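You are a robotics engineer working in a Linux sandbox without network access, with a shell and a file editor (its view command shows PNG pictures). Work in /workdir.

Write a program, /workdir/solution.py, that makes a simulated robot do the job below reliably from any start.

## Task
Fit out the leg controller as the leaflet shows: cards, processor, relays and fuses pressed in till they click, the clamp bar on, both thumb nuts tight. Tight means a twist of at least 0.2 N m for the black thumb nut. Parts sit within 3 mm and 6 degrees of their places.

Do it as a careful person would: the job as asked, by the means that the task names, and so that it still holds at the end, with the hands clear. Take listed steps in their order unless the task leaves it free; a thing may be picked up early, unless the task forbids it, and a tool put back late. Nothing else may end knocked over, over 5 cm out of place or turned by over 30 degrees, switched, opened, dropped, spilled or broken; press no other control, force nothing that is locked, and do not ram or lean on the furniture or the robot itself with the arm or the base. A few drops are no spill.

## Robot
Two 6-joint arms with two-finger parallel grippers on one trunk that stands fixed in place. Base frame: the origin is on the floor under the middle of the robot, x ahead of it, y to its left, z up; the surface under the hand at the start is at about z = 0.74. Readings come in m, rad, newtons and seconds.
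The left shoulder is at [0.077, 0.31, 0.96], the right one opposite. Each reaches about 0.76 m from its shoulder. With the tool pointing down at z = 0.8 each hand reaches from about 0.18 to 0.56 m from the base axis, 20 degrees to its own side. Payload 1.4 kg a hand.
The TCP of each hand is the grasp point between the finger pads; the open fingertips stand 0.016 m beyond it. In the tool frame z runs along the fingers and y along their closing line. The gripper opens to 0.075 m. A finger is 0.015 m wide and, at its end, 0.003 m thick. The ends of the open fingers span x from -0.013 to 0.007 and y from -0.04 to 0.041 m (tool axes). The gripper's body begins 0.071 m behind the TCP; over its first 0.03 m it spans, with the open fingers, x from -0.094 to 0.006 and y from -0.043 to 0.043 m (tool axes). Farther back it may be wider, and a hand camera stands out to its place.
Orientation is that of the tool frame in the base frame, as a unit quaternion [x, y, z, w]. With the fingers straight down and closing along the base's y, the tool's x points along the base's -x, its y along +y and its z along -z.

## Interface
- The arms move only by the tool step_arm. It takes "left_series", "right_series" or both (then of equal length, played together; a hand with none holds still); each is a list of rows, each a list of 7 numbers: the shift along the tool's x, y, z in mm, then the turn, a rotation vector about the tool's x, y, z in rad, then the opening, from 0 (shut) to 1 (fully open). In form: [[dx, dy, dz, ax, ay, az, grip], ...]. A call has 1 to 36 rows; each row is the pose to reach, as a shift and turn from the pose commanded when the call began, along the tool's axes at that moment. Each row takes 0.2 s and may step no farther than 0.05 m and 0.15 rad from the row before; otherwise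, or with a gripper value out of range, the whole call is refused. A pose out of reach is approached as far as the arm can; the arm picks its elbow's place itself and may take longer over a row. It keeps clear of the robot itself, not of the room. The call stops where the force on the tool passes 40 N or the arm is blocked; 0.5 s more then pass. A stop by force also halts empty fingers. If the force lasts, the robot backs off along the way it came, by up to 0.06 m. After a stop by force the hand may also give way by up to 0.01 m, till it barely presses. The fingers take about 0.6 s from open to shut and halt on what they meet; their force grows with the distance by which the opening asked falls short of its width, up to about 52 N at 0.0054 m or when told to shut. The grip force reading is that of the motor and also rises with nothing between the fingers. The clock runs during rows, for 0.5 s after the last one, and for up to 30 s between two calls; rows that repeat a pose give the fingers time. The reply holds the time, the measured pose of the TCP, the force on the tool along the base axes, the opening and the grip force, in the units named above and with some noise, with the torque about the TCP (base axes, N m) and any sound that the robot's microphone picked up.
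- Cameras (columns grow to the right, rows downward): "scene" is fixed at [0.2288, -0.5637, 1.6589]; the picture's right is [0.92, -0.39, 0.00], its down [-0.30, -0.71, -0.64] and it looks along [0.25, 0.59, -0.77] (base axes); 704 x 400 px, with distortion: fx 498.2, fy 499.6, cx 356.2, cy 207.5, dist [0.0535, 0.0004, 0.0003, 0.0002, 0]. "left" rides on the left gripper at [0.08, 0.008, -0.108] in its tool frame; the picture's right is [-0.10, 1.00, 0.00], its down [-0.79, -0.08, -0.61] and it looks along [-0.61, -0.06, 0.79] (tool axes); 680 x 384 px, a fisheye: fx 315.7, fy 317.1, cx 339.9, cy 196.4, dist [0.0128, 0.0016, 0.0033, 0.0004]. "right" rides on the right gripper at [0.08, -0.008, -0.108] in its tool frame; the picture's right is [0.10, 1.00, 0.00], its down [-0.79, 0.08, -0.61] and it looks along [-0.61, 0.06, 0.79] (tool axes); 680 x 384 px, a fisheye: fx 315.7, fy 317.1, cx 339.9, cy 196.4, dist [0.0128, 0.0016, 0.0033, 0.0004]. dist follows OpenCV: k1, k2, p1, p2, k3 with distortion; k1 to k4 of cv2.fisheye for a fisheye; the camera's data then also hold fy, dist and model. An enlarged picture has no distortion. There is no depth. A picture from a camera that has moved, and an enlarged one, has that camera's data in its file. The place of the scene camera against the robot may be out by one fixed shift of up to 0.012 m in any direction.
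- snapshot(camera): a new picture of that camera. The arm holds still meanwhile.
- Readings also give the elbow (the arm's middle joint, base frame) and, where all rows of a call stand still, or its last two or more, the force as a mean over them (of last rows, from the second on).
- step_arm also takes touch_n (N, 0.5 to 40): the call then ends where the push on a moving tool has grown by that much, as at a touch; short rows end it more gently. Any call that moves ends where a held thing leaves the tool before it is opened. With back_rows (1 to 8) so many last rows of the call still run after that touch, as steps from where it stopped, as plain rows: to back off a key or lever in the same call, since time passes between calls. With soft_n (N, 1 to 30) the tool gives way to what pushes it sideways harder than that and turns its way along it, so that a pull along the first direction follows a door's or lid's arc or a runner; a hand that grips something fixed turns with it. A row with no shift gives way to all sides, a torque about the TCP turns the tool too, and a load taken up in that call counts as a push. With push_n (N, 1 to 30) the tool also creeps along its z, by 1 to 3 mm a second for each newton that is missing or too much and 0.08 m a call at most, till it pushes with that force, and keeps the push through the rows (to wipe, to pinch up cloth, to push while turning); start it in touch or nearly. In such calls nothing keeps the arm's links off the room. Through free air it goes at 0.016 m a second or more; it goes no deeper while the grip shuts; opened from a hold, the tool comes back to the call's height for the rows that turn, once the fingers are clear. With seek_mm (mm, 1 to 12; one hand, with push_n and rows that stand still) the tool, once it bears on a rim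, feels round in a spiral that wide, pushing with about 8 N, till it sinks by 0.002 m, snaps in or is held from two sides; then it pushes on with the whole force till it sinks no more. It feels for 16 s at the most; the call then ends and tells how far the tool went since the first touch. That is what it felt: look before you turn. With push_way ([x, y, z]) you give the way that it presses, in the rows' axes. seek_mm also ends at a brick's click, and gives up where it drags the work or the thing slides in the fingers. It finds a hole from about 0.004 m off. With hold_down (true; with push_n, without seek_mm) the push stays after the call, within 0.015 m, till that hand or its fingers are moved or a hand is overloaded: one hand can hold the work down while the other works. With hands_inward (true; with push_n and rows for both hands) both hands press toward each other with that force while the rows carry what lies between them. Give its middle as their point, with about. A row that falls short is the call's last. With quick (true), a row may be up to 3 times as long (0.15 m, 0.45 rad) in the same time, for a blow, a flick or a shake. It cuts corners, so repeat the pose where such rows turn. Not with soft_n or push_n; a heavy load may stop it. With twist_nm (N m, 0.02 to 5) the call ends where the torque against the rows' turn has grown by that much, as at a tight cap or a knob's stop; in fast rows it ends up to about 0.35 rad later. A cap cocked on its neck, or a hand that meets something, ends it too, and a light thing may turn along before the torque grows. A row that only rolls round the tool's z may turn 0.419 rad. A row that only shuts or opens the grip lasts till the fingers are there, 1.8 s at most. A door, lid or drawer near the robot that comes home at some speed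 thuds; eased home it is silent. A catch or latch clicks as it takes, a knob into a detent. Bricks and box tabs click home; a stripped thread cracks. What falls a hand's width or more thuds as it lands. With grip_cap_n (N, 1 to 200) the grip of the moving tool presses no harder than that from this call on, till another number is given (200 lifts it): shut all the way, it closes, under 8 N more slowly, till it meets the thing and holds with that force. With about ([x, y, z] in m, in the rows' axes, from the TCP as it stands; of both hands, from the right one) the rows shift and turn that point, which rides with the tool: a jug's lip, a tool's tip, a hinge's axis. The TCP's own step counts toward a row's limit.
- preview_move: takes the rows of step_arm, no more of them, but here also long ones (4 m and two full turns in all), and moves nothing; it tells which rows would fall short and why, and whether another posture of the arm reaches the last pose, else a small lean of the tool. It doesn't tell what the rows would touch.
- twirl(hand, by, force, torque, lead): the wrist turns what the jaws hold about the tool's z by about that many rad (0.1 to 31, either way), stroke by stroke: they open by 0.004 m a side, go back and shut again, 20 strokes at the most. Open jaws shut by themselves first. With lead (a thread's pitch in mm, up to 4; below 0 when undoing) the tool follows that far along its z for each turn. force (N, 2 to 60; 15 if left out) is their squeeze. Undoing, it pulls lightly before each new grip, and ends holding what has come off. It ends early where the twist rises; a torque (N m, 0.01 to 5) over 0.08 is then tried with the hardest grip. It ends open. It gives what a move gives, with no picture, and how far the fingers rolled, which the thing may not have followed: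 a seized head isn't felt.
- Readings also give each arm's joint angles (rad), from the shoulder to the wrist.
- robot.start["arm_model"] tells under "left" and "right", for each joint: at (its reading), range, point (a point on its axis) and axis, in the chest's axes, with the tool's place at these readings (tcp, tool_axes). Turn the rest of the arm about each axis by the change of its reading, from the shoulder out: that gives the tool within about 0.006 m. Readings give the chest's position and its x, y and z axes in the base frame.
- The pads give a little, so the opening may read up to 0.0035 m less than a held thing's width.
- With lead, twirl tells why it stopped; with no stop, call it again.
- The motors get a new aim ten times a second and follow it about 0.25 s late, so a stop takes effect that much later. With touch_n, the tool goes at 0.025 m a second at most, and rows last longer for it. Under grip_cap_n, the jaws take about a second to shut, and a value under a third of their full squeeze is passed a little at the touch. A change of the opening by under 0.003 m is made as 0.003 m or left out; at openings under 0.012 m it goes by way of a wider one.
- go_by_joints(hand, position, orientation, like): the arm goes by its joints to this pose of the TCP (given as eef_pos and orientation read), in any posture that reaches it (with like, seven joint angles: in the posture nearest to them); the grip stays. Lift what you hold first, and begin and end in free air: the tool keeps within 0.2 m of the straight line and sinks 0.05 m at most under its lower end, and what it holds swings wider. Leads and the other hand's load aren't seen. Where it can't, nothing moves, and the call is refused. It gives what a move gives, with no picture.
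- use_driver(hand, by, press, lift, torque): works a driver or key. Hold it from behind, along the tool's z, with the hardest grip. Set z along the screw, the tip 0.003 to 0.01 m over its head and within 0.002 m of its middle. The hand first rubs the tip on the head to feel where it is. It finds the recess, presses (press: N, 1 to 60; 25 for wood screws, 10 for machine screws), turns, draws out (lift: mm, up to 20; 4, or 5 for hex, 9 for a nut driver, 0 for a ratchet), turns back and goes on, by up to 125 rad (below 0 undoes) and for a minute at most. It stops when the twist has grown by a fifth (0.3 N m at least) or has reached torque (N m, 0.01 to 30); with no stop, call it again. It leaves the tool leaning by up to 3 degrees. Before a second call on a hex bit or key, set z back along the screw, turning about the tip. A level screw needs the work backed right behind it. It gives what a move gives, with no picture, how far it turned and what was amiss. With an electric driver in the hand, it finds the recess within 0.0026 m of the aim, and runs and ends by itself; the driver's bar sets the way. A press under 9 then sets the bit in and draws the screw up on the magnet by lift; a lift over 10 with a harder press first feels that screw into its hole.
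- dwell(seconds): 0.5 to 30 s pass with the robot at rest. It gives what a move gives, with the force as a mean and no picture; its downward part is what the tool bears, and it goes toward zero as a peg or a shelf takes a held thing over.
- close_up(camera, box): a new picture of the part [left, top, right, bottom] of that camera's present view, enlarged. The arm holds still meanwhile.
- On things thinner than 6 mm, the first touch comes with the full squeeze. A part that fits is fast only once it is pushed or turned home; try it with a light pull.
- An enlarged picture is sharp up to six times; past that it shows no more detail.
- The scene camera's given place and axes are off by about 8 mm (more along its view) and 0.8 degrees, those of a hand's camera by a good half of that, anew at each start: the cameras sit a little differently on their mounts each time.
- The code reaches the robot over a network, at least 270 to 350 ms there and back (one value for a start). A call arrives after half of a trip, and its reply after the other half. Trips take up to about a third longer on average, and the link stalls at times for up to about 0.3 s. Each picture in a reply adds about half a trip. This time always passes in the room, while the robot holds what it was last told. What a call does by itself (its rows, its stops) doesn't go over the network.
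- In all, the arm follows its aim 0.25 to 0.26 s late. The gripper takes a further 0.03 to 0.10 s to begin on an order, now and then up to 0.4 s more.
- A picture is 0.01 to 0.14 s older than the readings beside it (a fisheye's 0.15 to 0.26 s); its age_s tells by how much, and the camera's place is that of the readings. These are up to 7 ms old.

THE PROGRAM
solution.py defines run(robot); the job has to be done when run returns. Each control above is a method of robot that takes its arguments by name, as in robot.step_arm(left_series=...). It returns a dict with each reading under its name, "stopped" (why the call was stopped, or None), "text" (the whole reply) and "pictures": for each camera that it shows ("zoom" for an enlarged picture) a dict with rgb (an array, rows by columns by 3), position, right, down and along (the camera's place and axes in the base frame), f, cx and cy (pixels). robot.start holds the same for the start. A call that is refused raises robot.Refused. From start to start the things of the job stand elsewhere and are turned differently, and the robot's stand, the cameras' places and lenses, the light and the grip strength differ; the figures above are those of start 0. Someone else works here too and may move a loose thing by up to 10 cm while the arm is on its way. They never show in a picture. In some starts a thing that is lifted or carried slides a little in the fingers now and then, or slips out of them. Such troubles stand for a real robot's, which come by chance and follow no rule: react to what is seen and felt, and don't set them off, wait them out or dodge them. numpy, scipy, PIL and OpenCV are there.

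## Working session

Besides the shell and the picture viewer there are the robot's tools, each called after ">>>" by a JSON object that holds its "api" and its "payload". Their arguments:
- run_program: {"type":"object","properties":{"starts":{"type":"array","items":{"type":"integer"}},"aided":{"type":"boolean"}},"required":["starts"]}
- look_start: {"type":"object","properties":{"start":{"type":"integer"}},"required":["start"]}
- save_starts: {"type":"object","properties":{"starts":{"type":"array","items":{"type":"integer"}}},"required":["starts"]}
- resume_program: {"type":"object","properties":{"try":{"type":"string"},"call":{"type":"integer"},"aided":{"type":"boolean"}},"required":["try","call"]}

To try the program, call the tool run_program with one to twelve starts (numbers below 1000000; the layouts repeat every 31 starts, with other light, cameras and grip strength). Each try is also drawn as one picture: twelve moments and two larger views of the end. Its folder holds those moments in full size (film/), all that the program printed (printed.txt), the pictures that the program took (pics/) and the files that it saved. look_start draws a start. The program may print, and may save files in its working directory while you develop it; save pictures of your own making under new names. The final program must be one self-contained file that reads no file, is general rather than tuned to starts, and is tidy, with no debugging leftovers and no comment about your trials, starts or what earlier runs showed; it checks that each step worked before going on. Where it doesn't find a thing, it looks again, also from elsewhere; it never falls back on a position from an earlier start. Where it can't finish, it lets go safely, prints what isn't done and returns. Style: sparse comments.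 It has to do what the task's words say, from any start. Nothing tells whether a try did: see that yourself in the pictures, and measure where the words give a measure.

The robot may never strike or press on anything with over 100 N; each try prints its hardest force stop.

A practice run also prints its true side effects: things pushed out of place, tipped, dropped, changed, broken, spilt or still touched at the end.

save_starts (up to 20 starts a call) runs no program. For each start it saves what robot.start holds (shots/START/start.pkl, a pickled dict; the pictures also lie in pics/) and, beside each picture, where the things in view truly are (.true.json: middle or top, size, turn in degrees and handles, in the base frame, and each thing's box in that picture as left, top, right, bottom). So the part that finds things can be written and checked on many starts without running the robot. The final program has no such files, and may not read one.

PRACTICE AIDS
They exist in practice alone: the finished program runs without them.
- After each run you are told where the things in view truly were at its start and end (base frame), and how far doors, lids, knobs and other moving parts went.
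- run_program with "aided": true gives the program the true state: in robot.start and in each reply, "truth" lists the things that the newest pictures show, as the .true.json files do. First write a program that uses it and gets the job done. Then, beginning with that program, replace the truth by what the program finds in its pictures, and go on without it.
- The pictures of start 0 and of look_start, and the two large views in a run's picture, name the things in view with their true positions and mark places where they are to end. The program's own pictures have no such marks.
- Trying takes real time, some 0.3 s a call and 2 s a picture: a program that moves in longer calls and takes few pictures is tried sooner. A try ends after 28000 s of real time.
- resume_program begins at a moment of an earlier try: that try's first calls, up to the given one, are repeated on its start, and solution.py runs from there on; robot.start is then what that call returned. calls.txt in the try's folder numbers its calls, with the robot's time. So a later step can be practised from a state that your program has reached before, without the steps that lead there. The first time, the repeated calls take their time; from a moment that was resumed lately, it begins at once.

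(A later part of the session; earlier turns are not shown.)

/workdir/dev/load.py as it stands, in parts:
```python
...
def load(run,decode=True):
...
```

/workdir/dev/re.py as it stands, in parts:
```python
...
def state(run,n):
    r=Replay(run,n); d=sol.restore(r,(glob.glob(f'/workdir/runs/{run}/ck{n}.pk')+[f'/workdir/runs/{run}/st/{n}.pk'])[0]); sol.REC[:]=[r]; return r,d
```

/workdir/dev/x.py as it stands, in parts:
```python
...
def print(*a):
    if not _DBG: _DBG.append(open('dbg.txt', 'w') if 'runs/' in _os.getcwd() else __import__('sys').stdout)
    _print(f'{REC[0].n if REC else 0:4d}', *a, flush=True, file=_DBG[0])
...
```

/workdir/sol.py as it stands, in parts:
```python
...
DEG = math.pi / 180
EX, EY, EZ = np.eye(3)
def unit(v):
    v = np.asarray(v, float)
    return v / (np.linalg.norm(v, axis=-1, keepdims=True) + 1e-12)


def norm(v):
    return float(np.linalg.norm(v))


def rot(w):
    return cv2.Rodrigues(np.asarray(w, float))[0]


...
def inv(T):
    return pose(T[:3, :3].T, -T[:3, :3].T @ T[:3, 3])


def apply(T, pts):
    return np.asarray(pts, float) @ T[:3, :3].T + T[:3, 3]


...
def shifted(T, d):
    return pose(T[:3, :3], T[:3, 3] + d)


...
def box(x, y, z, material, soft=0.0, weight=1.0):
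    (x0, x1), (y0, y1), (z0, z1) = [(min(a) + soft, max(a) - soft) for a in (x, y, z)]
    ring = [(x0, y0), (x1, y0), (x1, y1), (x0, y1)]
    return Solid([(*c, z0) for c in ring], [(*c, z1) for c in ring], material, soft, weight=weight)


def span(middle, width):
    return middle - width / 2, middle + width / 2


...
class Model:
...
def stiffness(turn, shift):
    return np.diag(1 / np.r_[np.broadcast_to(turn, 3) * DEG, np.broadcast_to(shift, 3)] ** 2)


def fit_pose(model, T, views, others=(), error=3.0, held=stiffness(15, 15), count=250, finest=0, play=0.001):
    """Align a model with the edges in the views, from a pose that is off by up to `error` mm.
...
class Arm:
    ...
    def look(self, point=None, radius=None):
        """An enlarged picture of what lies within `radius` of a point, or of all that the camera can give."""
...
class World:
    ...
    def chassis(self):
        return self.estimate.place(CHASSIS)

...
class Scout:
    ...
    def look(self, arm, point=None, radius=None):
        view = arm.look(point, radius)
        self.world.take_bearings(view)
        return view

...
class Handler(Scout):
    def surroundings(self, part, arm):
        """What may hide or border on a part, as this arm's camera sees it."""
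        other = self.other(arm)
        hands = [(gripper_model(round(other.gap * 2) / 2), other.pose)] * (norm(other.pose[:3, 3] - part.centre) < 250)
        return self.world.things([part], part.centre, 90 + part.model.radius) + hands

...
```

View /workdir/tmp/a.png

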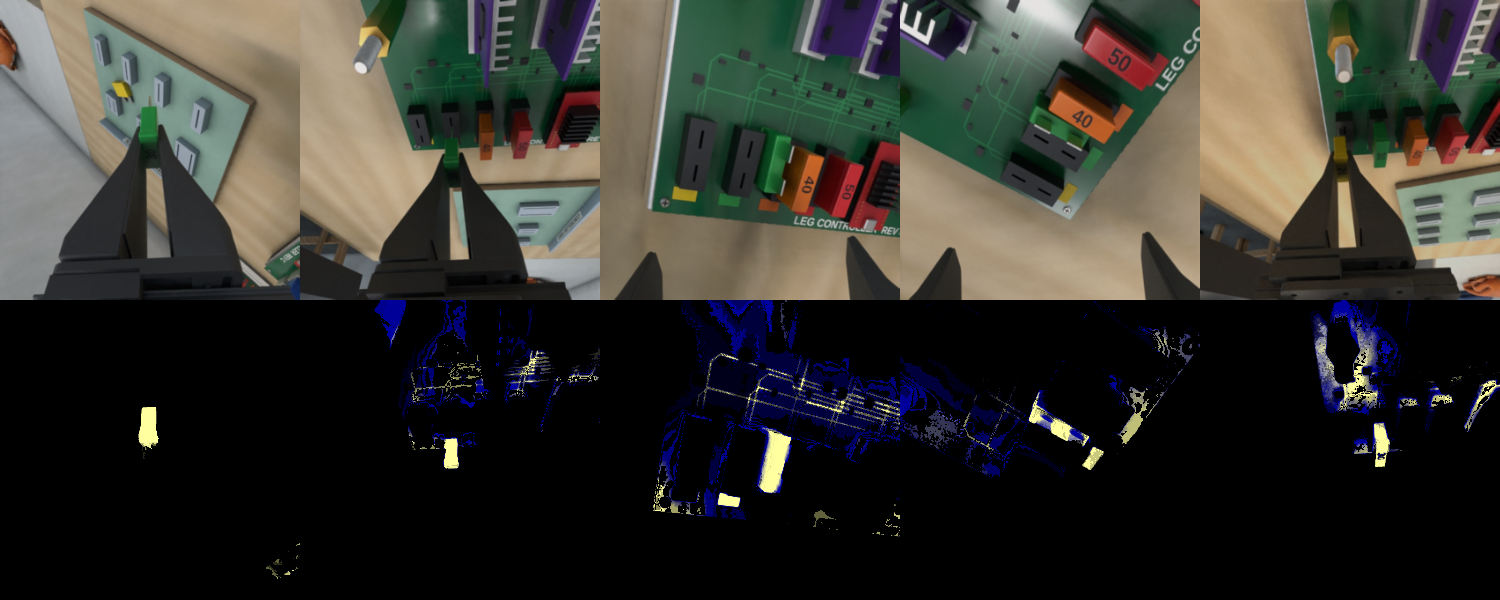

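```bash
cd /workdir && export OMP_NUM_THREADS=1 OPENBLAS_NUM_THREADS=1 && cat > dev/ld3.py <<'EOF'
import pickle,numpy as np
rows=pickle.load(open('/workdir/tmp/ld.pk','rb'))
for kind in('card','processor','relay','fuse'):
    R=sorted((round(r[6][2],1),round(r[5][2],1)) for r in rows if kind in r[2] and np.hypot(*r[6][:2])<9)
    print(kind,' '.join(f'{a:.0f}/{b:.1f}' for a,b in R))
EOF
python3 -m dev.ld3; W=200 dev/lg 043_start20 544 600 | head -30; awk '$1>=556 && $1<=566' runs/043_start20/dbg.txt | sed 's/  */ /g' | cut -c1-170
```

```text
card 4/5.3 5/4.4 5/4.8 5/5.0 5/5.1 5/5.1 5/5.3 5/5.3 5/5.4 5/5.4 5/5.6 5/5.6 5/5.6 5/5.7 5/6.0 5/5.6 6/5.0 6/5.3 6/5.6 6/5.6 6/5.7 6/5.7 6/5.9 6/6.2 6/6.8 6/7.4 6/7.4 6/7.4 7/6.0 7/6.7 7/6.7 7/6.8 7/6.8 7/7.1 7/7.2 7/7.4
processor 4/5.1 5/4.4 5/5.2 5/5.6 5/5.8 6/6.3 6/6.4 6/6.5
relay 6/4.6 6/4.8 6/5.3 6/5.3 6/5.4 6/5.5 6/5.5 6/5.7 6/5.9 6/6.6 7/5.0 7/5.5 7/5.7 7/5.7 7/7.7 10/9.0 10/9.0 10/9.1 10/10.8
fuse 4/6.7 5/6.2 5/6.4 5/6.5 5/6.9 5/7.0 5/7.1 5/8.5 6/5.5 6/5.8 6/6.1 6/6.2 6/6.3 6/6.6 6/6.6 6/7.0 6/7.2 6/8.4 7/8.8 7/8.8 10/12.2 10/12.2 10/12.3 10/12.3 10/12.3 10/12.4 10/12.4 11/10.4 11/11.5 11/11.5 11/11.6 11/11.6 11/11.6 11/11.7 11/12.0 11/12.2 11/12.2 11/12.2 11/12.2 11/12.3 11/12.3 11/12.3 11/12.3 11/12.4 11/12.4 11/12.4 11/12.4 11/12.5 11/12.5 11/12.5 11/12.5 11/12.5 11/12.5 11/12.5 11/12.6 11/12.6 11/12.6 11/12.6 11/12.7 11/12.8 11/12.8 11/12.8 11/12.9 11/12.9 11/12.9 11/13.2 11/14.1 11/14.2 11/14.2 12/13.5 12/14.7 13/14.3
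 544 time orange fuse 815 62
 548 inspect green fuse 0.68 0.36 [526.5 -316.9 756.9]r[5.9 -89.3 7.5] 2 [-0.9 -1.9 -0.5]
 548 plan green fuse 11.9 ('right', '[14.1 0. 17.4]r[-0. -105. -0.]', 28.8, '[509.4 -319.2 770. ]r[-12.5 165.1 0.2]')
 556 miss [ 0.9 -0. -0.6]
 557 shut 28.3 28.8
 560 bring right inf 10.9 ('[0. 3.5 -1.6]r[23.5 -23.5 87.8]', '[329.9 -3.3 855. ]r[72.1 -68.4 20.5]')
 566 TROUBLE Trouble the green fuse does not show as expected 
 569 bring right inf 12.9 ('[0. 3.5 -1.6]r[23.5 -23.5 87.8]', '[329.9 -3.3 855. ]r[72.1 -68.4 20.5]')
 576 TROUBLE Trouble the green fuse does not show as expected 
 579 bring right inf 14.8 ('[0. 3.5 -1.6]r[23.5 -23.5 87.8]', '[329.9 -3.3 855. ]r[72.1 -68.4 20.5]')
 586 TROUBLE Trouble the green fuse does not show as expected 
 589 bring right inf 16.8 ('[0. 3.5 -1.6]r[23.5 -23.5 87.8]', '[329.9 -3.3 855. ]r[72.1 -68.4 20.5]')
 596 TROUBLE Trouble the green fuse does not show as expected 
 556 miss [ 0.9 -0. -0.6]
 557 shut 28.3 28.8
 560 hold 0.6 0.61 119 [-0.6 0.2 0.2]r[-0. 0.2 -0.1] 28.3
 560 bring right inf 10.9 ('[0. 3.5 -1.6]r[23.5 -23.5 87.8]', '[329.9 -3.3 855. ]r[72.1 -68.4 20.5]')
 560 way [ 33. 4. -12.]
 562 hold 0.76 0.77 114 28.3
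 564 sight 0.37 127 0.27 229 [ 0.3 -2.5 -0.6] 0.8
 564 sight 0.39 126 0.29 232 [ 0.4 -2.9 -0.8] 0.7
 564 sight 0.4 134 0.27 249 [-1.5 0.9 1.6] 1.3
 566 TROUBLE Trouble the green fuse does not show as expected 
```

```bash
cd /workdir && export OMP_NUM_THREADS=1 OPENBLAS_NUM_THREADS=1 && python3 -m dev.hv 043_start20:562 043_start20:564 043_start20:687 | grep -v pushed; W=200 dev/lg 043_start20 596 800 | grep -v -e offset -e press -e landed | head -50
```

```text
 596 TROUBLE Trouble the green fuse does not show as expected 
 615 inspect green fuse 0.65 0.6 [350.5 112. 747.4]r[90.5 -53.3 89.6] 16 [-4.5 3.5 -1.6]
 615 plan green fuse 7.4 ('left', '[13.3 0. 0.7]r[109.6 -0. -142.8]', 28.8, '[350.9 111.3 758.2]r[84.9 144.1 -10.9]')
 617 pushed? 0.4 0.41 [-4.5 -2.9 -1.8]
 620 pushed? 0.4 0.42 [ 2.2 -6.8 -3.3]
 623 miss [ 0. -0.6 -0.8]
 624 shut 28.0 28.8
 627 bring left inf 6.2 ('[-8.5 0. 31.2]r[0. 150. 0.]', '[292. 132.2 855. ]r[41.1 -16.8 88.1]')
 629 pushed? 0.42 0.42 [-0.1 5.5 -2.7]
 638 miss [-0.7 -0.4 0.1]
 639 shut 28.3 28.8
 644 bring right 1.5 1.5 False
 662 ! None snap
 666 time green fuse 974 77
 670 inspect yellow fuse 0.68 0.66 [567.9 -193.1 756.9]r[43. 79.7 -45.4] 1 [ 0.1 0.5 -0.1]
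 670 plan yellow fuse 20.1 ('right', '[-14.5 0. 9.7]r[0. 75. 0.]', 28.8, '[572.9 -200.7 770.1]r[78.4 144.4 -12.5]')
 679 miss [-0.1 -0. -0.1]
 680 shut 28.3 28.8
 683 bring right inf 17.4 ('[0. 3.5 -1.6]r[23.5 -23.5 87.8]', '[344.5 -84.9 854.7]r[58.3 103.2 -42.9]')
 689 TROUBLE Trouble the yellow fuse does not show as expected 
 692 bring right inf 21.4 ('[0. 3.5 -1.6]r[23.5 -23.5 87.8]', '[344.5 -84.9 854.7]r[58.3 103.2 -42.9]')
 699 TROUBLE Trouble the yellow fuse does not show as expected 
 702 bring right inf 22.2 ('[0. 3.5 -1.6]r[23.5 -23.5 87.8]', '[344.5 -84.9 854.7]r[58.3 103.2 -42.9]')
 709 TROUBLE Trouble the yellow fuse does not show as expected 
 712 bring right inf 24.9 ('[0. 3.5 -1.6]r[23.5 -23.5 87.8]', '[344.5 -84.9 854.7]r[58.3 103.2 -42.9]')
 719 TROUBLE Trouble the yellow fuse does not show as expected 
 738 inspect yellow fuse 0.59 0.62 [349.8 100. 748.4]r[1.1 85.7 2.6] 4 [-2.9 -2.6 0.4]
 738 plan yellow fuse inf None
 738 shifts [(np.float64(0.9), array([-14., 6.])), (np.float64(0.9), array([-15., 0.])), (np.float64(0.9), array([15., 0.])), (np.float64(0.9), array([11., 11.]))]
 738 drag left [359. 100. 750.] [-14. 6. 0.] [360.5 96.2 766.3]r[105.9 138. -6.9]
 740 pushed? 0.23 0.28 [ -0.6 -12.1 0.9]
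 747 gone [-0.1 0.1 -0. ] [-2.21 2.33 4.31]
 748 gone [-3.1 0.8 -0. ] [ 2.8 -0.91 3.43]
 749 gone [-13.9 4.7 -0. ] [ 3.04 -1.18 2.11]
 755 inspect yellow fuse 0.6 0.44 [339.5 104.7 748.9]r[0. 90.9 0.1] 5 [ 3.9 -4.4 -0.3]
 755 plan yellow fuse inf None
 755 shifts [(np.float64(0.8), array([15., 0.])), (np.float64(0.8), array([14., 6.])), (np.float64(0.8), array([11., 11.])), (np.float64(0.8), array([ 6., 14.]))]
 755 drag left [349. 105. 749.] [15. 0. 0.] [352.8 106.7 765.8]r[-44.7 166.8 2.9]
 765 gone [0.6 1. 0. ] [-0.69 1.21 5.57]
 766 gone [1.7 0.2 0. ] [-3.88 1.5 7.03]
 767 gone [10.6 -0.3 0. ] [-4.83 1.52 6.87]
 773 inspect yellow fuse 0.58 0.32 [349.6 103. 746.5]r[-0.1 89.5 0.5] 1 [-1.8 0.2 1.4]
 773 plan yellow fuse inf None
 773 TROUBLE Trouble the yellow fuse cannot be gripped 
 779 inspect yellow fuse 0.7 0.59 [348.3 101.4 747. ]r[-124.6 0.3 -128.5] 1 [-1.4 -1.6 2.6]
 779 plan yellow fuse inf None
 779 shifts [(np.float64(0.9), array([15., 0.])), (np.float64(0.9), array([11., 11.])), (np.float64(0.9), array([ 0., 15.])), (np.float64(0.9), array([-6., 14.]))]
 779 drag left [358. 101. 749.] [15. 0. 0.] [359.1 97.6 765.6]r[105.9 138. -6.9]
 781 pushed? 0.37 0.3 [ -0.2 -10.9 -0.8]
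 785 pushed? 0.45 0.34 [-0.8 -9.9 -0.4]
```

View /workdir/tmp/a.png

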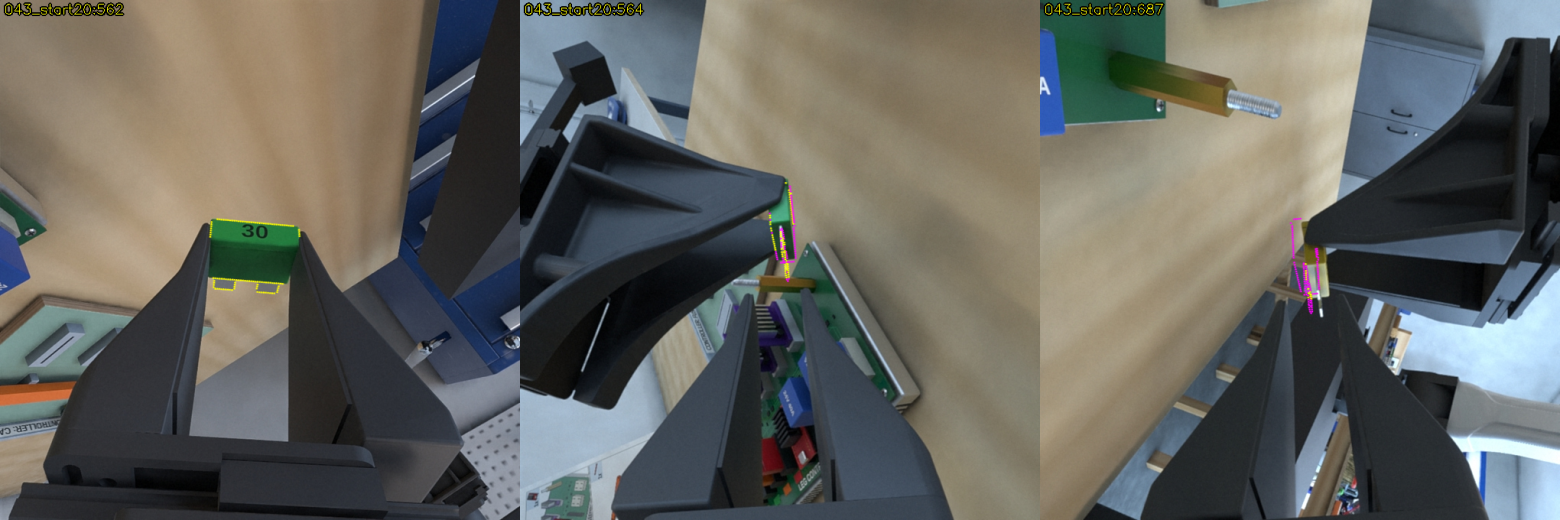

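```bash
cd /workdir && export OMP_NUM_THREADS=1 OPENBLAS_NUM_THREADS=1 && cat dev/feas.py; cat dev/nutfeas.py; cat src/45_space*
```

```text
from dev.off import *
import json,pickle
class A0(Arm):
    def __init__(s,hand): s.hand=hand; s.estimate=Estimate(); s.slack=0
arms=[A0(h) for h in HANDS]
for k in KINDS:
    t=time.time(); g=grasps_of(k); print(k.name,len(g),len(np.unique(g.sort)),np.bincount(g.sort//48000),round(time.time()-t,1))
for s in range(31):
    T=json.load(open(f'shots/{s}/pics/000_scene.true.json')); T=T if isinstance(T,list) else T['things']
    c=[t for t in T if 'chassis' in t['name']]
    if not c: print(s,'none'); continue
    c=c[0]; C=pose(rot(EZ*c['yaw']*DEG),[c['centre'][0]*1000,c['centre'][1]*1000,TABLE]); things=[(CHASSIS,C)]; out=[]; t=time.time()
    for k in KINDS:
        for seat in k.seats:
            H=Heights(things); g=grasps_of(k); r=[]
            for a in arms:
                cost=seat_costs(a,H,k,C@seat,g); i=np.unravel_index(cost.argmin(),cost.shape)
                r.append((cost[i],math.acos(np.clip(-(C@seat@k.symmetries[i[0]]@g.T[i[1]])[2,2],-1,1))/DEG))
            out.append('/'.join('-' if not np.isfinite(x[0]) else f'{x[0]:.0f}' for x in r)+f'@{min(r)[1]:.0f}')
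            things.append((k.model,C@seat))
    print(s,C[:2,3].round(),c['yaw'],' '.join(out),round(time.time()-t))
from dev.re import *
import json
r,d=state('029_start0',96); F=d['F']
for a in F.arms: a.part=None
F.world.estimate.x[:36]=0
for s in range(31):
    t=json.load(open(glob.glob(f'/workdir/shots/{s}/**/*scene*.true.json',recursive=True)[0]))
    t=t if isinstance(t,list) else t['things']
    c=[x for x in t if 'chassis' in x['name']][0]
    C=pose(rot(EZ*c['yaw']*DEG),[c['centre'][0]*1000,c['centre'][1]*1000,TABLE])
    things=[(CHASSIS,C),(BAR,C@BARS.seats[0])]+[(CARD,C@S) for S in CARDS.seats]+[(RELAY,C@S) for S in RELAYS.seats]+[(k.model,C@k.seats[0]) for k in FUSE_KINDS]
    out=[]
    for i,S in enumerate(NUTS.seats):
        arm,P=nut_strokes(F.arms,Heights(things+[(NUT,C@NUTS.seats[1-i])]),C@S)
        out.append(f'{(C@S)[:2,3].round()} '+(f'{arm.hand[0]} lean {math.acos(-P[0][2,2])/DEG:.0f} range {(len(P)-1)*STROKE_STEP:.1f}' if arm else 'NONE'))
    print(s,' | '.join(out))
# ---------------------------------------------------------------- room to move

def hand_points():
    """Points on the fingers' ends and on the rest of the hand; the last column is the finger (-1, 1) or 0."""
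    zs, swept, thick = np.array(FINGER[::-1]).T
    ends, rest = [], []
    for z in (16, 13, 10, 6, 2, -3, -9, -15, -22, -30, -38, -46, -56):
        edge, out = np.interp(z, zs, swept), np.interp(z, zs, thick)
        across = np.linspace(edge, FINGER_EDGE, int((FINGER_EDGE - edge) / (4 if z > 0 else 8 if z > -25 else 14)) + 2)
        (ends if z > -25 else rest).extend((x, s * y, z, s) for x in across for y in (0, out) for s in (-1, 1))
    rest += [(x, y, z, 0) for x in np.linspace(-94, 6, 8) for y in np.linspace(-48, 48, 8) for z in (-66, -80)
             if z == -66 or x in (-94, 6) or abs(y) == 48]
    rest += [(-44 + 32 * math.cos(a), 32 * math.sin(a), z, 0) for a in np.arange(8) * math.pi / 4
             for z in range(-95, -215, -22)]
    rest += [(x, y, z, 0) for x in (64, 80, 98) for y in (-22, 0, 22) for z in (-92, -112, -132)]
    rest += [(x, y, -130, 0) for x in (0, 16, 32, 48) for y in (-14, 14)]
    return np.array(ends), np.array(rest)


FINGER_POINTS, BODY_POINTS = hand_points()
HAND_POINTS = np.vstack([FINGER_POINTS[::3], BODY_POINTS])
TIP_POINTS = FINGER_POINTS[FINGER_POINTS[:, 2] == TIP_Z]


def hand_at(poses, gaps, points):
    sideways = np.reshape(gaps, (-1, 1, 1)) / 2 * points[None, :, 3:] * poses[:, None, :3, 1]
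    return spread(poses, points[:, :3]) + sideways


def swept_edge(z):
    return np.minimum(0.92 * z - 20.2, 1.85 * z + 13.5)


def hand_distance(pts, gap, spare=0.0):
    """How far points in the tool's frame are from the fingers, which may open by `spare` a side, and from the rest."""
    x, y, z = pts[..., 0], np.abs(pts[..., 1]), pts[..., 2]
    most = functools.partial(functools.reduce, np.maximum)
    out = y - gap / 2
    thick = np.minimum(np.maximum(5.55 - 0.183 * z, 3.5 - 0.41 * z), 22.8)
    finger = most([z - TIP_Z, x - FINGER_EDGE, 0.73 * (swept_edge(z) - x), pad_relief(z) - out,
                   0.95 * (out - thick - spare), -56 - z])
    palm = most([np.abs(x + 44) - 50, y - np.maximum(48, gap / 2 + 23), np.abs(z + 67) - 13])
    wrist = most([np.hypot(x + 44, y) - 32, np.abs(z + 150) - 70])
    camera = most([np.abs(x - 80) - 18, y - 22, np.abs(z + 113) - 21])
    stalk = most([np.abs(x - 21) - 41, y - 14, np.abs(z + 130) - 16])
    return finger, functools.reduce(np.minimum, [palm, wrist, camera, stalk])


def hands_apart(A, gap_a, B, gaps_b, spare=4.0):
    """The play between a hand at A and each of the hands at B; their bodies count as larger than they are."""
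    gaps_b = np.broadcast_to(gaps_b, len(B))
    play = np.full(len(B), -1.0)
    i = np.arange(len(B))
    to_a = np.float32(inv(A) @ B)
    for points, margin in ((BODY_POINTS[::5], 7), (FINGER_POINTS, 0), (BODY_POINTS, 7)):
        found = np.full(len(i), np.inf)
        for poses, gap, other in ((to_a[i], gaps_b[i], gap_a), (np.linalg.inv(to_a[i]), gap_a, gaps_b[i, None])):
            outer = np.abs(points[:, 1]) > 0
            wide = np.float32(points + np.outer(outer * points[:, 3] * spare, [0, 1, 0, 0]))
            finger, body = hand_distance(hand_at(poses, np.float32(gap), wide), np.float32(other), spare)
            found = np.minimum(found, np.minimum(finger - margin / 2, body - 7).min(1, initial=np.inf))
        play[i] = np.where(play[i] < 0, found, np.minimum(play[i], found))
        i = i[found > 0]
    return play


def arm_links(hand, q):
    joints = fk(hand, q)[1]
    return np.vstack([np.linspace(joints[2], joints[3], 6), np.linspace(joints[3], joints[4], 3)])


class Heights:
    """For every spot of the table, the top of whatever lies within each of several distances."""
    CORNER, SIZE = np.array([150, -780]), np.array([750, 1560])
    RADII = np.array([0, 1, 2, 3, 5, 8, 14])

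    def __init__(self, things):
        top = np.full(self.SIZE, TABLE, np.float32)
        for model, T in things:
            wire = apply(T, model.wire(1.0))
            (x0, y0), (x1, y1) = np.floor(wire[:, :2].min(0)), np.ceil(wire[:, :2].max(0))
            spots = np.stack(np.meshgrid(np.arange(x0, x1), np.arange(y0, y1), [TABLE]), -1).reshape(-1, 3)
            eye = np.array([(x0 + x1) / 2, (y0 + y1) / 2, TABLE + 20000])
            depth = model.cast(apply(inv(T), eye), (spots - eye) @ T[:3, :3] / 20000)[0]
            spots[:, 2] = np.maximum(eye[2] - depth, TABLE)
            pts = np.vstack([wire, spots])
            np.maximum.at(top.reshape(-1), self.cells(pts), np.float32(pts[:, 2]))
        self.tops = [top.reshape(-1)]
        for r in range(1, self.RADII[-1] + 1):
            top = cv2.dilate(top, cv2.getStructuringElement(cv2.MORPH_CROSS if r % 2 else cv2.MORPH_RECT, (3, 3)))
            if r in self.RADII:
                self.tops.append(top.reshape(-1))

    def cells(self, pts):
        ij = np.clip((pts[..., :2] - self.CORNER + 0.5).astype(np.int32), 0, self.SIZE - 1)
        return ij[..., 0] * self.SIZE[1] + ij[..., 1]

    def above(self, pts, within=0):
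        """How high each point is over all that lies within that distance of it."""
        return pts[..., 2] - self.tops[int(np.searchsorted(self.RADII, within))][self.cells(pts)]

    def sideways(self, pts):
        """For each set of points, how far it could shift sideways without touching; -1 if it touches already."""
        cells, z = self.cells(pts), pts[..., 2]
        free = sum((top[cells] < z).all(-1) for top in self.tops[:5])
        return np.r_[-1, self.RADII][free]

    def room(self, poses, gaps):
        """The sideways play of the fingers at each tool pose; -1 where they would touch."""
        gaps = np.broadcast_to(gaps, len(poses))
        play = np.full(len(poses), -1)
        i = np.flatnonzero(self.above(hand_at(poses, gaps, TIP_POINTS)).min(1) > 0.4)
        play[i] = self.sideways(hand_at(poses[i], gaps[i], FINGER_POINTS))
        return play

    def crowding(self, poses, gaps):
        """What it costs that the rest of the hand comes near things at each tool pose; inf where it is too near."""
        pts = hand_at(poses, gaps, BODY_POINTS)
        near, far = BODY_POINTS[:, 2] > -60, BODY_POINTS[:, 2] < -85
        free = np.minimum((self.above(pts, 8) + 5 * near - 6 * far).min(1), self.above(pts[:, far], 14).min(1) - 4)
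        return np.where(free > 8, 2.5 * np.maximum(1 - (free - 8) / 22, 0) ** 2, np.inf)

    def settled(self, model, T):
        """The pose T raised or lowered till the model rests on what is under it."""
        wire = model.wire(2.0)
        pts = apply(T, wire)
        afloat = self.above(pts).min()
        beside = [self.above(pts[wire[:, 2] >= 0] + d) for d in 3 * np.array([EX, -EX, EY, -EY])]
        sunk = -min(np.max(beside, axis=0).min(), pts[:, 2].min() - TABLE)
        return shifted(T, EZ * (sunk if 0 < sunk < 6 else -afloat if 0 < afloat < 8 else 0))

    def in_sight(self, eyes, target):
        steps = np.linspace(14, 110, 17)[:, None]
        return (self.above(target + unit(eyes - target)[:, None] * steps) > 0).all(1)


def vantage(arm, heights, target, distance, seen_from=(), raised=17 * DEG):
    """Joint readings from which the hand's camera sees the target well, and not as the earlier views did."""
    grid = np.array([(0.0, 0.0)] + [(t * DEG, a * 22.5 * DEG) for t in (14, 27, 40, 52) for a in range(16)])
    tilt, azimuth = grid.T
    back = np.c_[np.sin(tilt) * np.cos(azimuth), np.sin(tilt) * np.sin(azimuth), np.cos(tilt)]
    aside = frame([0, -math.sin(raised), math.cos(raised)], EY).T
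    rolls = np.array([rot(EZ * a * 15 * DEG) @ aside for a in range(24)])
    R = (np.array([frame(-b, np.array([0.31, 0.95, 0])) for b in back])[:, None] @ rolls).reshape(-1, 3, 3)
    back, tilt = np.repeat(back, 24, axis=0), np.repeat(tilt, 24)
    for far in distance * np.array([1, 1.3, 1.7, 2.2]):
        eyes = target + far * back
        poses = poses_of(R, eyes) @ inv(arm.mount)
        q, margin = arm.joints(poses)
        i = np.flatnonzero((margin > 0.08) & (poses[:, 0, 3] > 230) & (poses[:, 2, 2] < -0.3))
        i = i[heights.above(hand_at(poses[i], FULL_GAP, HAND_POINTS), 14).min(1) > 25]
        if len(i):
            cost = 0.25 * np.abs(q[i] - arm.q).sum(1) + 2 * tilt[i] ** 2 + 0.2 * np.abs(q[i, 4:]).sum(1)
            cost += 3 * ~heights.in_sight(eyes[i], target) + 3 * np.maximum(0.25 - margin[i], 0)
            for eye in seen_from:
                cost += 6 * np.maximum(0.65 - np.arccos(np.clip(back[i] @ unit(eye - target), -1, 1)), 0)
            return q[i[cost.argmin()]], cost.min() + 4 * (far / distance - 1)
    return None, np.inf
```

```bash
cd /workdir && sed -n 150,290p src/30_vision*; sed -n 8,60p src/20_model.py
```

```text
        p = p + normal * rim[:, None]
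        n = len(p)
        beside = np.vstack([p - side * normal, p + (side + 0.45 * rim[:, None]) * normal])
        d, material, thing, solid = view.cast([(model, T)] + list(others), beside)
        slack = 0.5 + 2 * model.soft[own] + 4 * side * z / view.f
        crease = (fa & fb)[k]
        keep = (thing[:n] == 0) & (solid[:n] == own) & (d[n:] > z - slack)
        keep &= ~crease | ((thing[n:] == 0) & (solid[n:] == own))
        same = material[:n] == material[n:]
        keep &= ~(same & ~crease & (d[n:] < z + slack))
        self.edge, self.t, self.pts, self.normal, self.rim = k[keep], t[keep], pts[keep], normal[keep], rim[keep]
        self.inner, self.outer = material[:n][keep], material[n:][keep]
        sheen = 0.6 * view.glancing(model, T, beside, d, np.where((thing == 0) & GLOSSY[material], solid, -1))
        self.sheen = sheen.reshape(2, n, 1)[:, keep]
        self.weight = (model.weight[own] * np.where(same, 0.35, 1.0))[keep]

    def place(self, T):
        uv, depth = self.view.project(apply(T, self.pts))
        return uv + self.normal * self.rim[:, None], depth

    def search(self, T, k, reach):
        """Find the strongest fitting edges across each point, at pyramid level k."""
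        uv = self.place(T)[0]
        s = np.arange(-reach - 3, reach + 4) * 2.0 ** k
        line = uv[:, None] + self.normal[:, None] * s[None, :, None]
        across = self.normal[:, None, ::-1] * [1, -1] * 2.0 ** k
        c = sum(self.view.sample(line + across * a, k) for a in (-1.2, 0, 1.2)) / 3
        index = colour_index(c)
        inner = COLOURS[self.inner[:, None], index]
        outer = np.where(((self.outer == NOTHING) & DISTINCT[self.inner])[:, None], 1 - 0.9 * inner,
                         COLOURS[self.outer[:, None], index])
        inner, outer = np.maximum([inner, outer], self.sheen)
        d = c[:, 2:] - c[:, :-2]
        grey = d.mean(2, keepdims=True)
        g = np.sqrt(grey[..., 0] ** 2 + 2 * ((d - grey) ** 2).mean(2))
        dark = (self.outer == MAT['slot']) * 1.0 - (self.inner == MAT['slot'])
        mid, before, after = g[:, 2:-2], g[:, 1:-3], g[:, 3:-1]
        contrast = mid / (4 + 0.06 * c[:, 3:-3].mean(2))
        score = contrast ** 2 / (1 + contrast ** 2) * (mid >= before) * (mid > after)
        score *= dark[:, None] * grey[:, 2:-2, 0] <= 0
        score *= 0.03 + 0.97 * np.maximum(inner[:, 1:-5], inner[:, :-6] * 0.7)
        score *= 0.25 + 0.75 * np.maximum(outer[:, 5:-1], outer[:, 6:] * 0.7)
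        shift = s[3:-3] + 2.0 ** k * 0.5 * (after - before) / np.maximum(2 * mid - before - after, 1e-6)
        top = np.argsort(-score * (1 + 0.02 * np.log1p(contrast)), axis=1)[:, :3]
        rows = np.arange(len(uv))[:, None]
        self.score = score[rows, top]
        self.found = (uv * self.normal).sum(1)[:, None] + np.where(self.score > 0, shift[rows, top], 0)

    def match(self, T, sigma):
        """Each point's distance (px) to its likeliest edge, and how well that edge supports it."""
        uv, depth = self.place(T)
        r = self.found - (uv * self.normal).sum(1)[:, None]
        support = self.score * np.exp(-0.5 * (r / sigma) ** 2)
        best = support.argmax(1)
        rows = np.arange(len(r))
        return r[rows, best], support[rows, best], uv, depth

    def gradient(self, uv, depth):
        """Pixels along each normal per mm that the point moves."""
        view = self.view
        g = np.c_[self.normal, -((uv - view.c) / view.f * self.normal).sum(1)]
        return g @ view.T[:3, :3].T * (view.f / depth)[:, None]


class Fit:
    """A fitted pose; `info` is the information on a turn about `centre` and a shift."""

    def __init__(self, T, centre, views, quality=0.0, seen=0.0, info=np.zeros((6, 6))):
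        self.T, self.centre, self.views, self.quality, self.seen, self.info = T, centre, views, quality, seen, info


def stiffness(turn, shift):
    return np.diag(1 / np.r_[np.broadcast_to(turn, 3) * DEG, np.broadcast_to(shift, 3)] ** 2)


def fit_pose(model, T, views, others=(), error=3.0, held=stiffness(15, 15), count=250, finest=0, play=0.001):
    """Align a model with the edges in the views, from a pose that is off by up to `error` mm.

    The information matrix `held` draws it to that first pose. Each view may itself be off by about `play` mm.
    """
    start, views = T, [copy.copy(v) for v in views]
    scales = [v.f / v.project(apply(T, model.centre))[1] for v in views]
    strayed = np.zeros(2 * len(views))
    prior = np.eye(6 + len(strayed)) / play ** 2
    prior[:6, :6] = held
    while True:
        last = error * max(scales) <= 4.5 * 2 ** finest
        outlines = []
        for i, (view, s) in enumerate(zip(views, scales)):
            k = int(np.clip(round(math.log2(max(error * s, 1) / 5)), finest, 4))
            o = Outline(view, model, T, others, count if last else count * 2 // 3, 1.2 * 2 ** (0.7 * k))
            if len(o.pts) >= 4:
                reach = int(np.clip(error * s / 2 ** k + 1, 3, 16))
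                o.search(T, k, reach)
                outlines.append((o, k, reach, np.r_[:6, 6 + 2 * i, 7 + 2 * i]))
        if not outlines:
            return Fit(T, apply(T, model.centre), views)
        for width in (0.6, 0.45, 0.3, 0.2, 0.2):
            centre = apply(T, model.centre)
            H, g = np.zeros(prior.shape), np.zeros(len(prior))
            for o, k, reach, i in outlines:
                r, support, uv, depth = o.match(T, max(0.8, width * reach) * 2 ** k)
                push = o.gradient(uv, depth)
                J = np.c_[np.cross(apply(T, o.pts) - centre, push), push, -push @ o.view.T[:3, :2]]
                w = support * o.weight * min(1.0, 60 / len(r)) / (0.5 * 2 ** k) ** 2
                H[np.ix_(i, i)] += J.T @ (J * w[:, None])
                g[i] += J.T @ (r * w)
            away = np.r_[rotvec(start[:3, :3] @ T[:3, :3].T), apply(start, model.centre) - centre, -strayed]
            d = np.linalg.solve(H + prior, g + prior @ away)
            T = shifted(turned(T, d[:3], centre), d[3:6])
            strayed += d[6:]
            for view, shift in zip(views, d[6:].reshape(-1, 2)):
                view.T = shifted(view.T, view.T[:3, :2] @ shift)
        if last:
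            break
        error *= 0.5
    good = sum((o.match(T, 1.2 * 2 ** k)[1] * o.weight).sum() for o, k, _, _ in outlines)
    seen = sum(o.weight.sum() for o, _, _, _ in outlines)
    info = H[:6, :6] - H[:6, 6:] @ np.linalg.solve((H + prior)[6:, 6:], H[6:, :6])
    return Fit(T, apply(T, model.centre), views, good / seen, seen, info)


def best_fit(model, starts, views, others=(), error=3.0, count=250, **options):
    """Try each starting pose coarsely, then finish the most promising ones."""
    rough = [fit_pose(model, T, views, others, error, count=count // 2, finest=1, **options) for T in starts]
    rough.sort(key=lambda fit: -fit.quality)
    kept = []
    for fit in rough:
        if len(kept) < 3 and fit.quality > 0.75 * rough[0].quality and all(
                norm(fit.centre - k.centre) > 1 or angle(fit.T[:3, :3], k.T[:3, :3]) > 2 * DEG for k in kept):
            kept.append(fit)
    fine = [fit_pose(model, fit.T, fit.views, others, 1 + error / 8, count=count, **options)
            for fit in kept or rough[:1]]
    return max(fine, key=lambda fit: fit.quality)


def around(T, view, step):
    """The pose T and its neighbours a step to each side, as the view has them."""
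    steps = [np.zeros(3)] + [s * step * view.T[:3, k] for k in range(3) for s in (-1, 1)]
    return [shifted(T, d) for d in steps]

class Solid:
    """A convex body between two polygons; `soft` is the radius its edges are rounded by."""

    def __init__(self, low, high, material, soft=0.0, smooth=False, weight=1.0):
        n = len(low)
        self.verts = np.vstack([low, high]).astype(float)
        self.material, self.soft, self.weight = MAT[material], soft, weight
        i = np.arange(n)
        j = (i + 1) % n
        v = self.verts
        normals = unit(np.vstack([np.cross(v[j + n] - v[i], v[i + n] - v[j]),
                                  np.cross(v[i] - v[0], v[j] - v[0]).sum(0),
                                  np.cross(v[i + n] - v[n], v[j + n] - v[n]).sum(0)]))
        on = np.vstack([(v[i] + v[j] + v[i + n] + v[j + n]) / 4, v[:n].mean(0), v[n:].mean(0)])
        self.normals = normals * np.sign((normals * (on - v.mean(0))).sum(1))[:, None]
        self.offsets = (self.normals * on).sum(1) + soft
        self.edges = np.vstack([np.c_[i, j, i, i * 0 + n], np.c_[i + n, j + n, i, i * 0 + n + 1],
                                np.c_[j, j + n, i, j]])
        self.sharp = np.r_[np.full(2 * n, soft == 0), np.full(n, soft == 0 and not smooth)]


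def box(x, y, z, material, soft=0.0, weight=1.0):
    (x0, x1), (y0, y1), (z0, z1) = [(min(a) + soft, max(a) - soft) for a in (x, y, z)]
    ring = [(x0, y0), (x1, y0), (x1, y1), (x0, y1)]
    return Solid([(*c, z0) for c in ring], [(*c, z1) for c in ring], material, soft, weight=weight)


def span(middle, width):
    return middle - width / 2, middle + width / 2


def slit(x, y, z, weight=1.0):
    return box(x, y, (z - 0.02, z + 0.02), 'slot', weight=weight)


def rod(centre, radius, ends, material, axis=2, sides=16, weight=1.0):
    a = np.arange(sides) * 2 * math.pi / sides
    smooth = sides > 8
    ring = (1 + smooth * 3.3 / sides ** 2) * np.c_[np.cos(a), np.sin(a)]
    low, high = [np.insert(centre + r * ring, axis, e, axis=1) for r, e in zip(np.broadcast_to(radius, 2), ends)]
    return Solid(low, high, material, smooth=smooth, weight=weight)


class Model:
    def __init__(self, solids):
        self.solids = solids
        first_vert = np.cumsum([0] + [len(s.verts) for s in solids])
        self.first_face = np.cumsum([0] + [len(s.normals) for s in solids])[:-1]
        self.verts = np.vstack([s.verts for s in solids])
        self.normals = np.vstack([s.normals for s in solids])
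        self.offsets = np.concatenate([s.offsets for s in solids])
        self.cores = np.concatenate([s.offsets - s.soft for s in solids])
```

```bash
cd /workdir && export OMP_NUM_THREADS=1 OPENBLAS_NUM_THREADS=1 && cat > dev/fd0.py <<'EOF'
# gather held-fuse pictures with true centres
from dev.re import *
from sol import *
import pickle,copy
out=[]
for d in sorted(glob.glob('/workdir/runs/043_*')):
    run=d.split('/')[-1]; T=pickle.load(open(d+'/truth.pk','rb')); lines=open(d+'/dbg.txt').read().split('\n')
    done={l.split()[2]:int(l.split()[0]) for l in lines if ' time ' in l and 'fuse' in l}
    last=-99
    for i,l in enumerate(lines):
        if ' offset ' in l and ' hold ' in lines[i-1]:
            n=int(l.split()[0])
            if n-last<25: continue
            try: r,st=state(run,n-1)
            except Exception: continue
            F=st['F']; part=[a.part for a in F.arms if a.part][0]
            if 'fuse' not in part.kind.name: continue
            col=part.kind.name.split()[0]
            if col not in done: continue
            def rel(m):
                f=[t for t in T.get(m,[]) if col+' blade' in t['name']]; c=[t for t in T.get(m,[]) if 'chassis' in t['name']]
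                return rot(EZ*c[0]['yaw']*DEG).T@(np.array(f[0]['centre'])-c[0]['centre'])*1000 if f and c else None
            refs=[rel(m) for m in T if done[col]<m<done[col]+400]; refs=[x for x in refs if x is not None]
            if rel(n) is None or not refs: continue
            last=n
            seat=part.kind.seats[0]; view=F.look(part.arm)
            true=apply(F.world.chassis@seat,rel(n)-np.mean(refs,0)+[0,0,5.1])
            view.arm=None; view.levels=[view.rgb]; view.backdrops={}
            out.append(dict(run=run,n=n,col=col,view=view,T=part.pose,tool=part.arm.pose,others=F.surroundings(part,part.arm),true=true,width=part.width))
pickle.dump(out,open('/workdir/tmp/fd.pk','wb')); print(len(out))
EOF
python3 -m dev.fd0 | tail -1; cat > dev/fd.py <<'EOF'
from dev.re import *
from sol import *
import pickle
D=pickle.load(open('/workdir/tmp/fd.pk','rb'))
def fm(colour,dx=0,dy=0,dz=0,cap=True):
    return Model([box(span(0, 8.4+dx), span(0, 28.8+dy), (0-dz/2, 19.5), colour, 0.7),
                  box(span(0, 9.4+dx), span(0, 29+dy), (17.8, 21+dz/2), colour, 0.6)] +
                 [box(span(0, 0.8), span(y, 7.8), (-10.8, 0), 'metal') for y in (-8.2, 8.2)])
for var in [(0,0,0),(.24,.24,.24),(.24,0,0),(0,.24,0),(0,0,.4)]:
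    R=[]
    for e in D:
        m=fm(e['col'],*var); T=shifted(e['T'],e['true']-apply(e['T'],[0,0,5.1])); v=e['view']
        fit=fit_pose(m,T,[v],e['others'],2.5,stiffness(1.5,6)); u=unit(v.T[:3,3]-e['true']); d=apply(fit.T,[0,0,5.1])-e['true']
        sd=math.sqrt(u@np.linalg.inv(fit.info+stiffness(1.5,60))[3:,3:]@u)
        R.append((e['width']<15,d@u,norm(d-(d@u)*u),sd,fit.quality,(apply(e['T'],[0,0,5.1])-e['true'])@u))
    R=np.array(R)
    for w in (1,0):
        s=R[R[:,0]==w]; print(var,'edge' if w else 'wide',len(s),'ray mean %.2f sd %.2f'%(s[:,1].mean(),s[:,1].std()),'perp %.2f'%np.median(s[:,2]),'claimed %.2f q %.2f'%(np.median(s[:,3]),s[:,4].mean()), np.sort(s[:,1]).round(1) if var[1]==.24==var[0] else '')
EOF
python3 -m dev.fd
```

```text
 652 54
   0 (0, 0, 0) edge 45 ray mean 1.44 sd 1.62 perp 0.77 claimed 0.81 q 0.72 
   0 (0, 0, 0) wide 9 ray mean 1.73 sd 0.71 perp 0.40 claimed 0.35 q 0.68 
   0 (0.24, 0.24, 0.24) edge 45 ray mean -0.98 sd 2.57 perp 0.83 claimed 0.84 q 0.72 [-6.7 -6.5 -6.1 -5.9 -4.5 -4.3 -3.8 -3.6 -3.3 -2.9 -2.8 -2.5 -2.5 -2.5 -2.4 -2.3 -2.  -1.8 -1.4 -1.3 -0.9 -0.8 -0.   0.   0.1  0.3  0.4  0.5  0.5  0.6  0.8  0.8  0.8
  1.1  1.3  1.3  1.4  1.7  1.8  2.   2.   2.1  2.2  2.3  2.7]
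   0 (0.24, 0.24, 0.24) wide 9 ray mean 0.31 sd 0.75 perp 0.41 claimed 0.35 q 0.67 [-0.8 -0.8 -0.   0.1  0.3  0.7  0.9  0.9  1.5]
   0 (0.24, 0, 0) edge 45 ray mean -0.03 sd 2.43 perp 0.85 claimed 0.81 q 0.71 
   0 (0.24, 0, 0) wide 9 ray mean 1.36 sd 0.70 perp 0.41 claimed 0.34 q 0.68 
   0 (0, 0.24, 0) edge 45 ray mean 0.98 sd 1.77 perp 0.79 claimed 0.82 q 0.73 
   0 (0, 0.24, 0) wide 9 ray mean 1.24 sd 0.76 perp 0.41 claimed 0.35 q 0.67 
   0 (0, 0, 0.4) edge 45 ray mean 0.52 sd 1.80 perp 0.78 claimed 0.82 q 0.73 
   0 (0, 0, 0.4) wide 9 ray mean 0.95 sd 0.91 perp 0.39 claimed 0.35 q 0.68 
```

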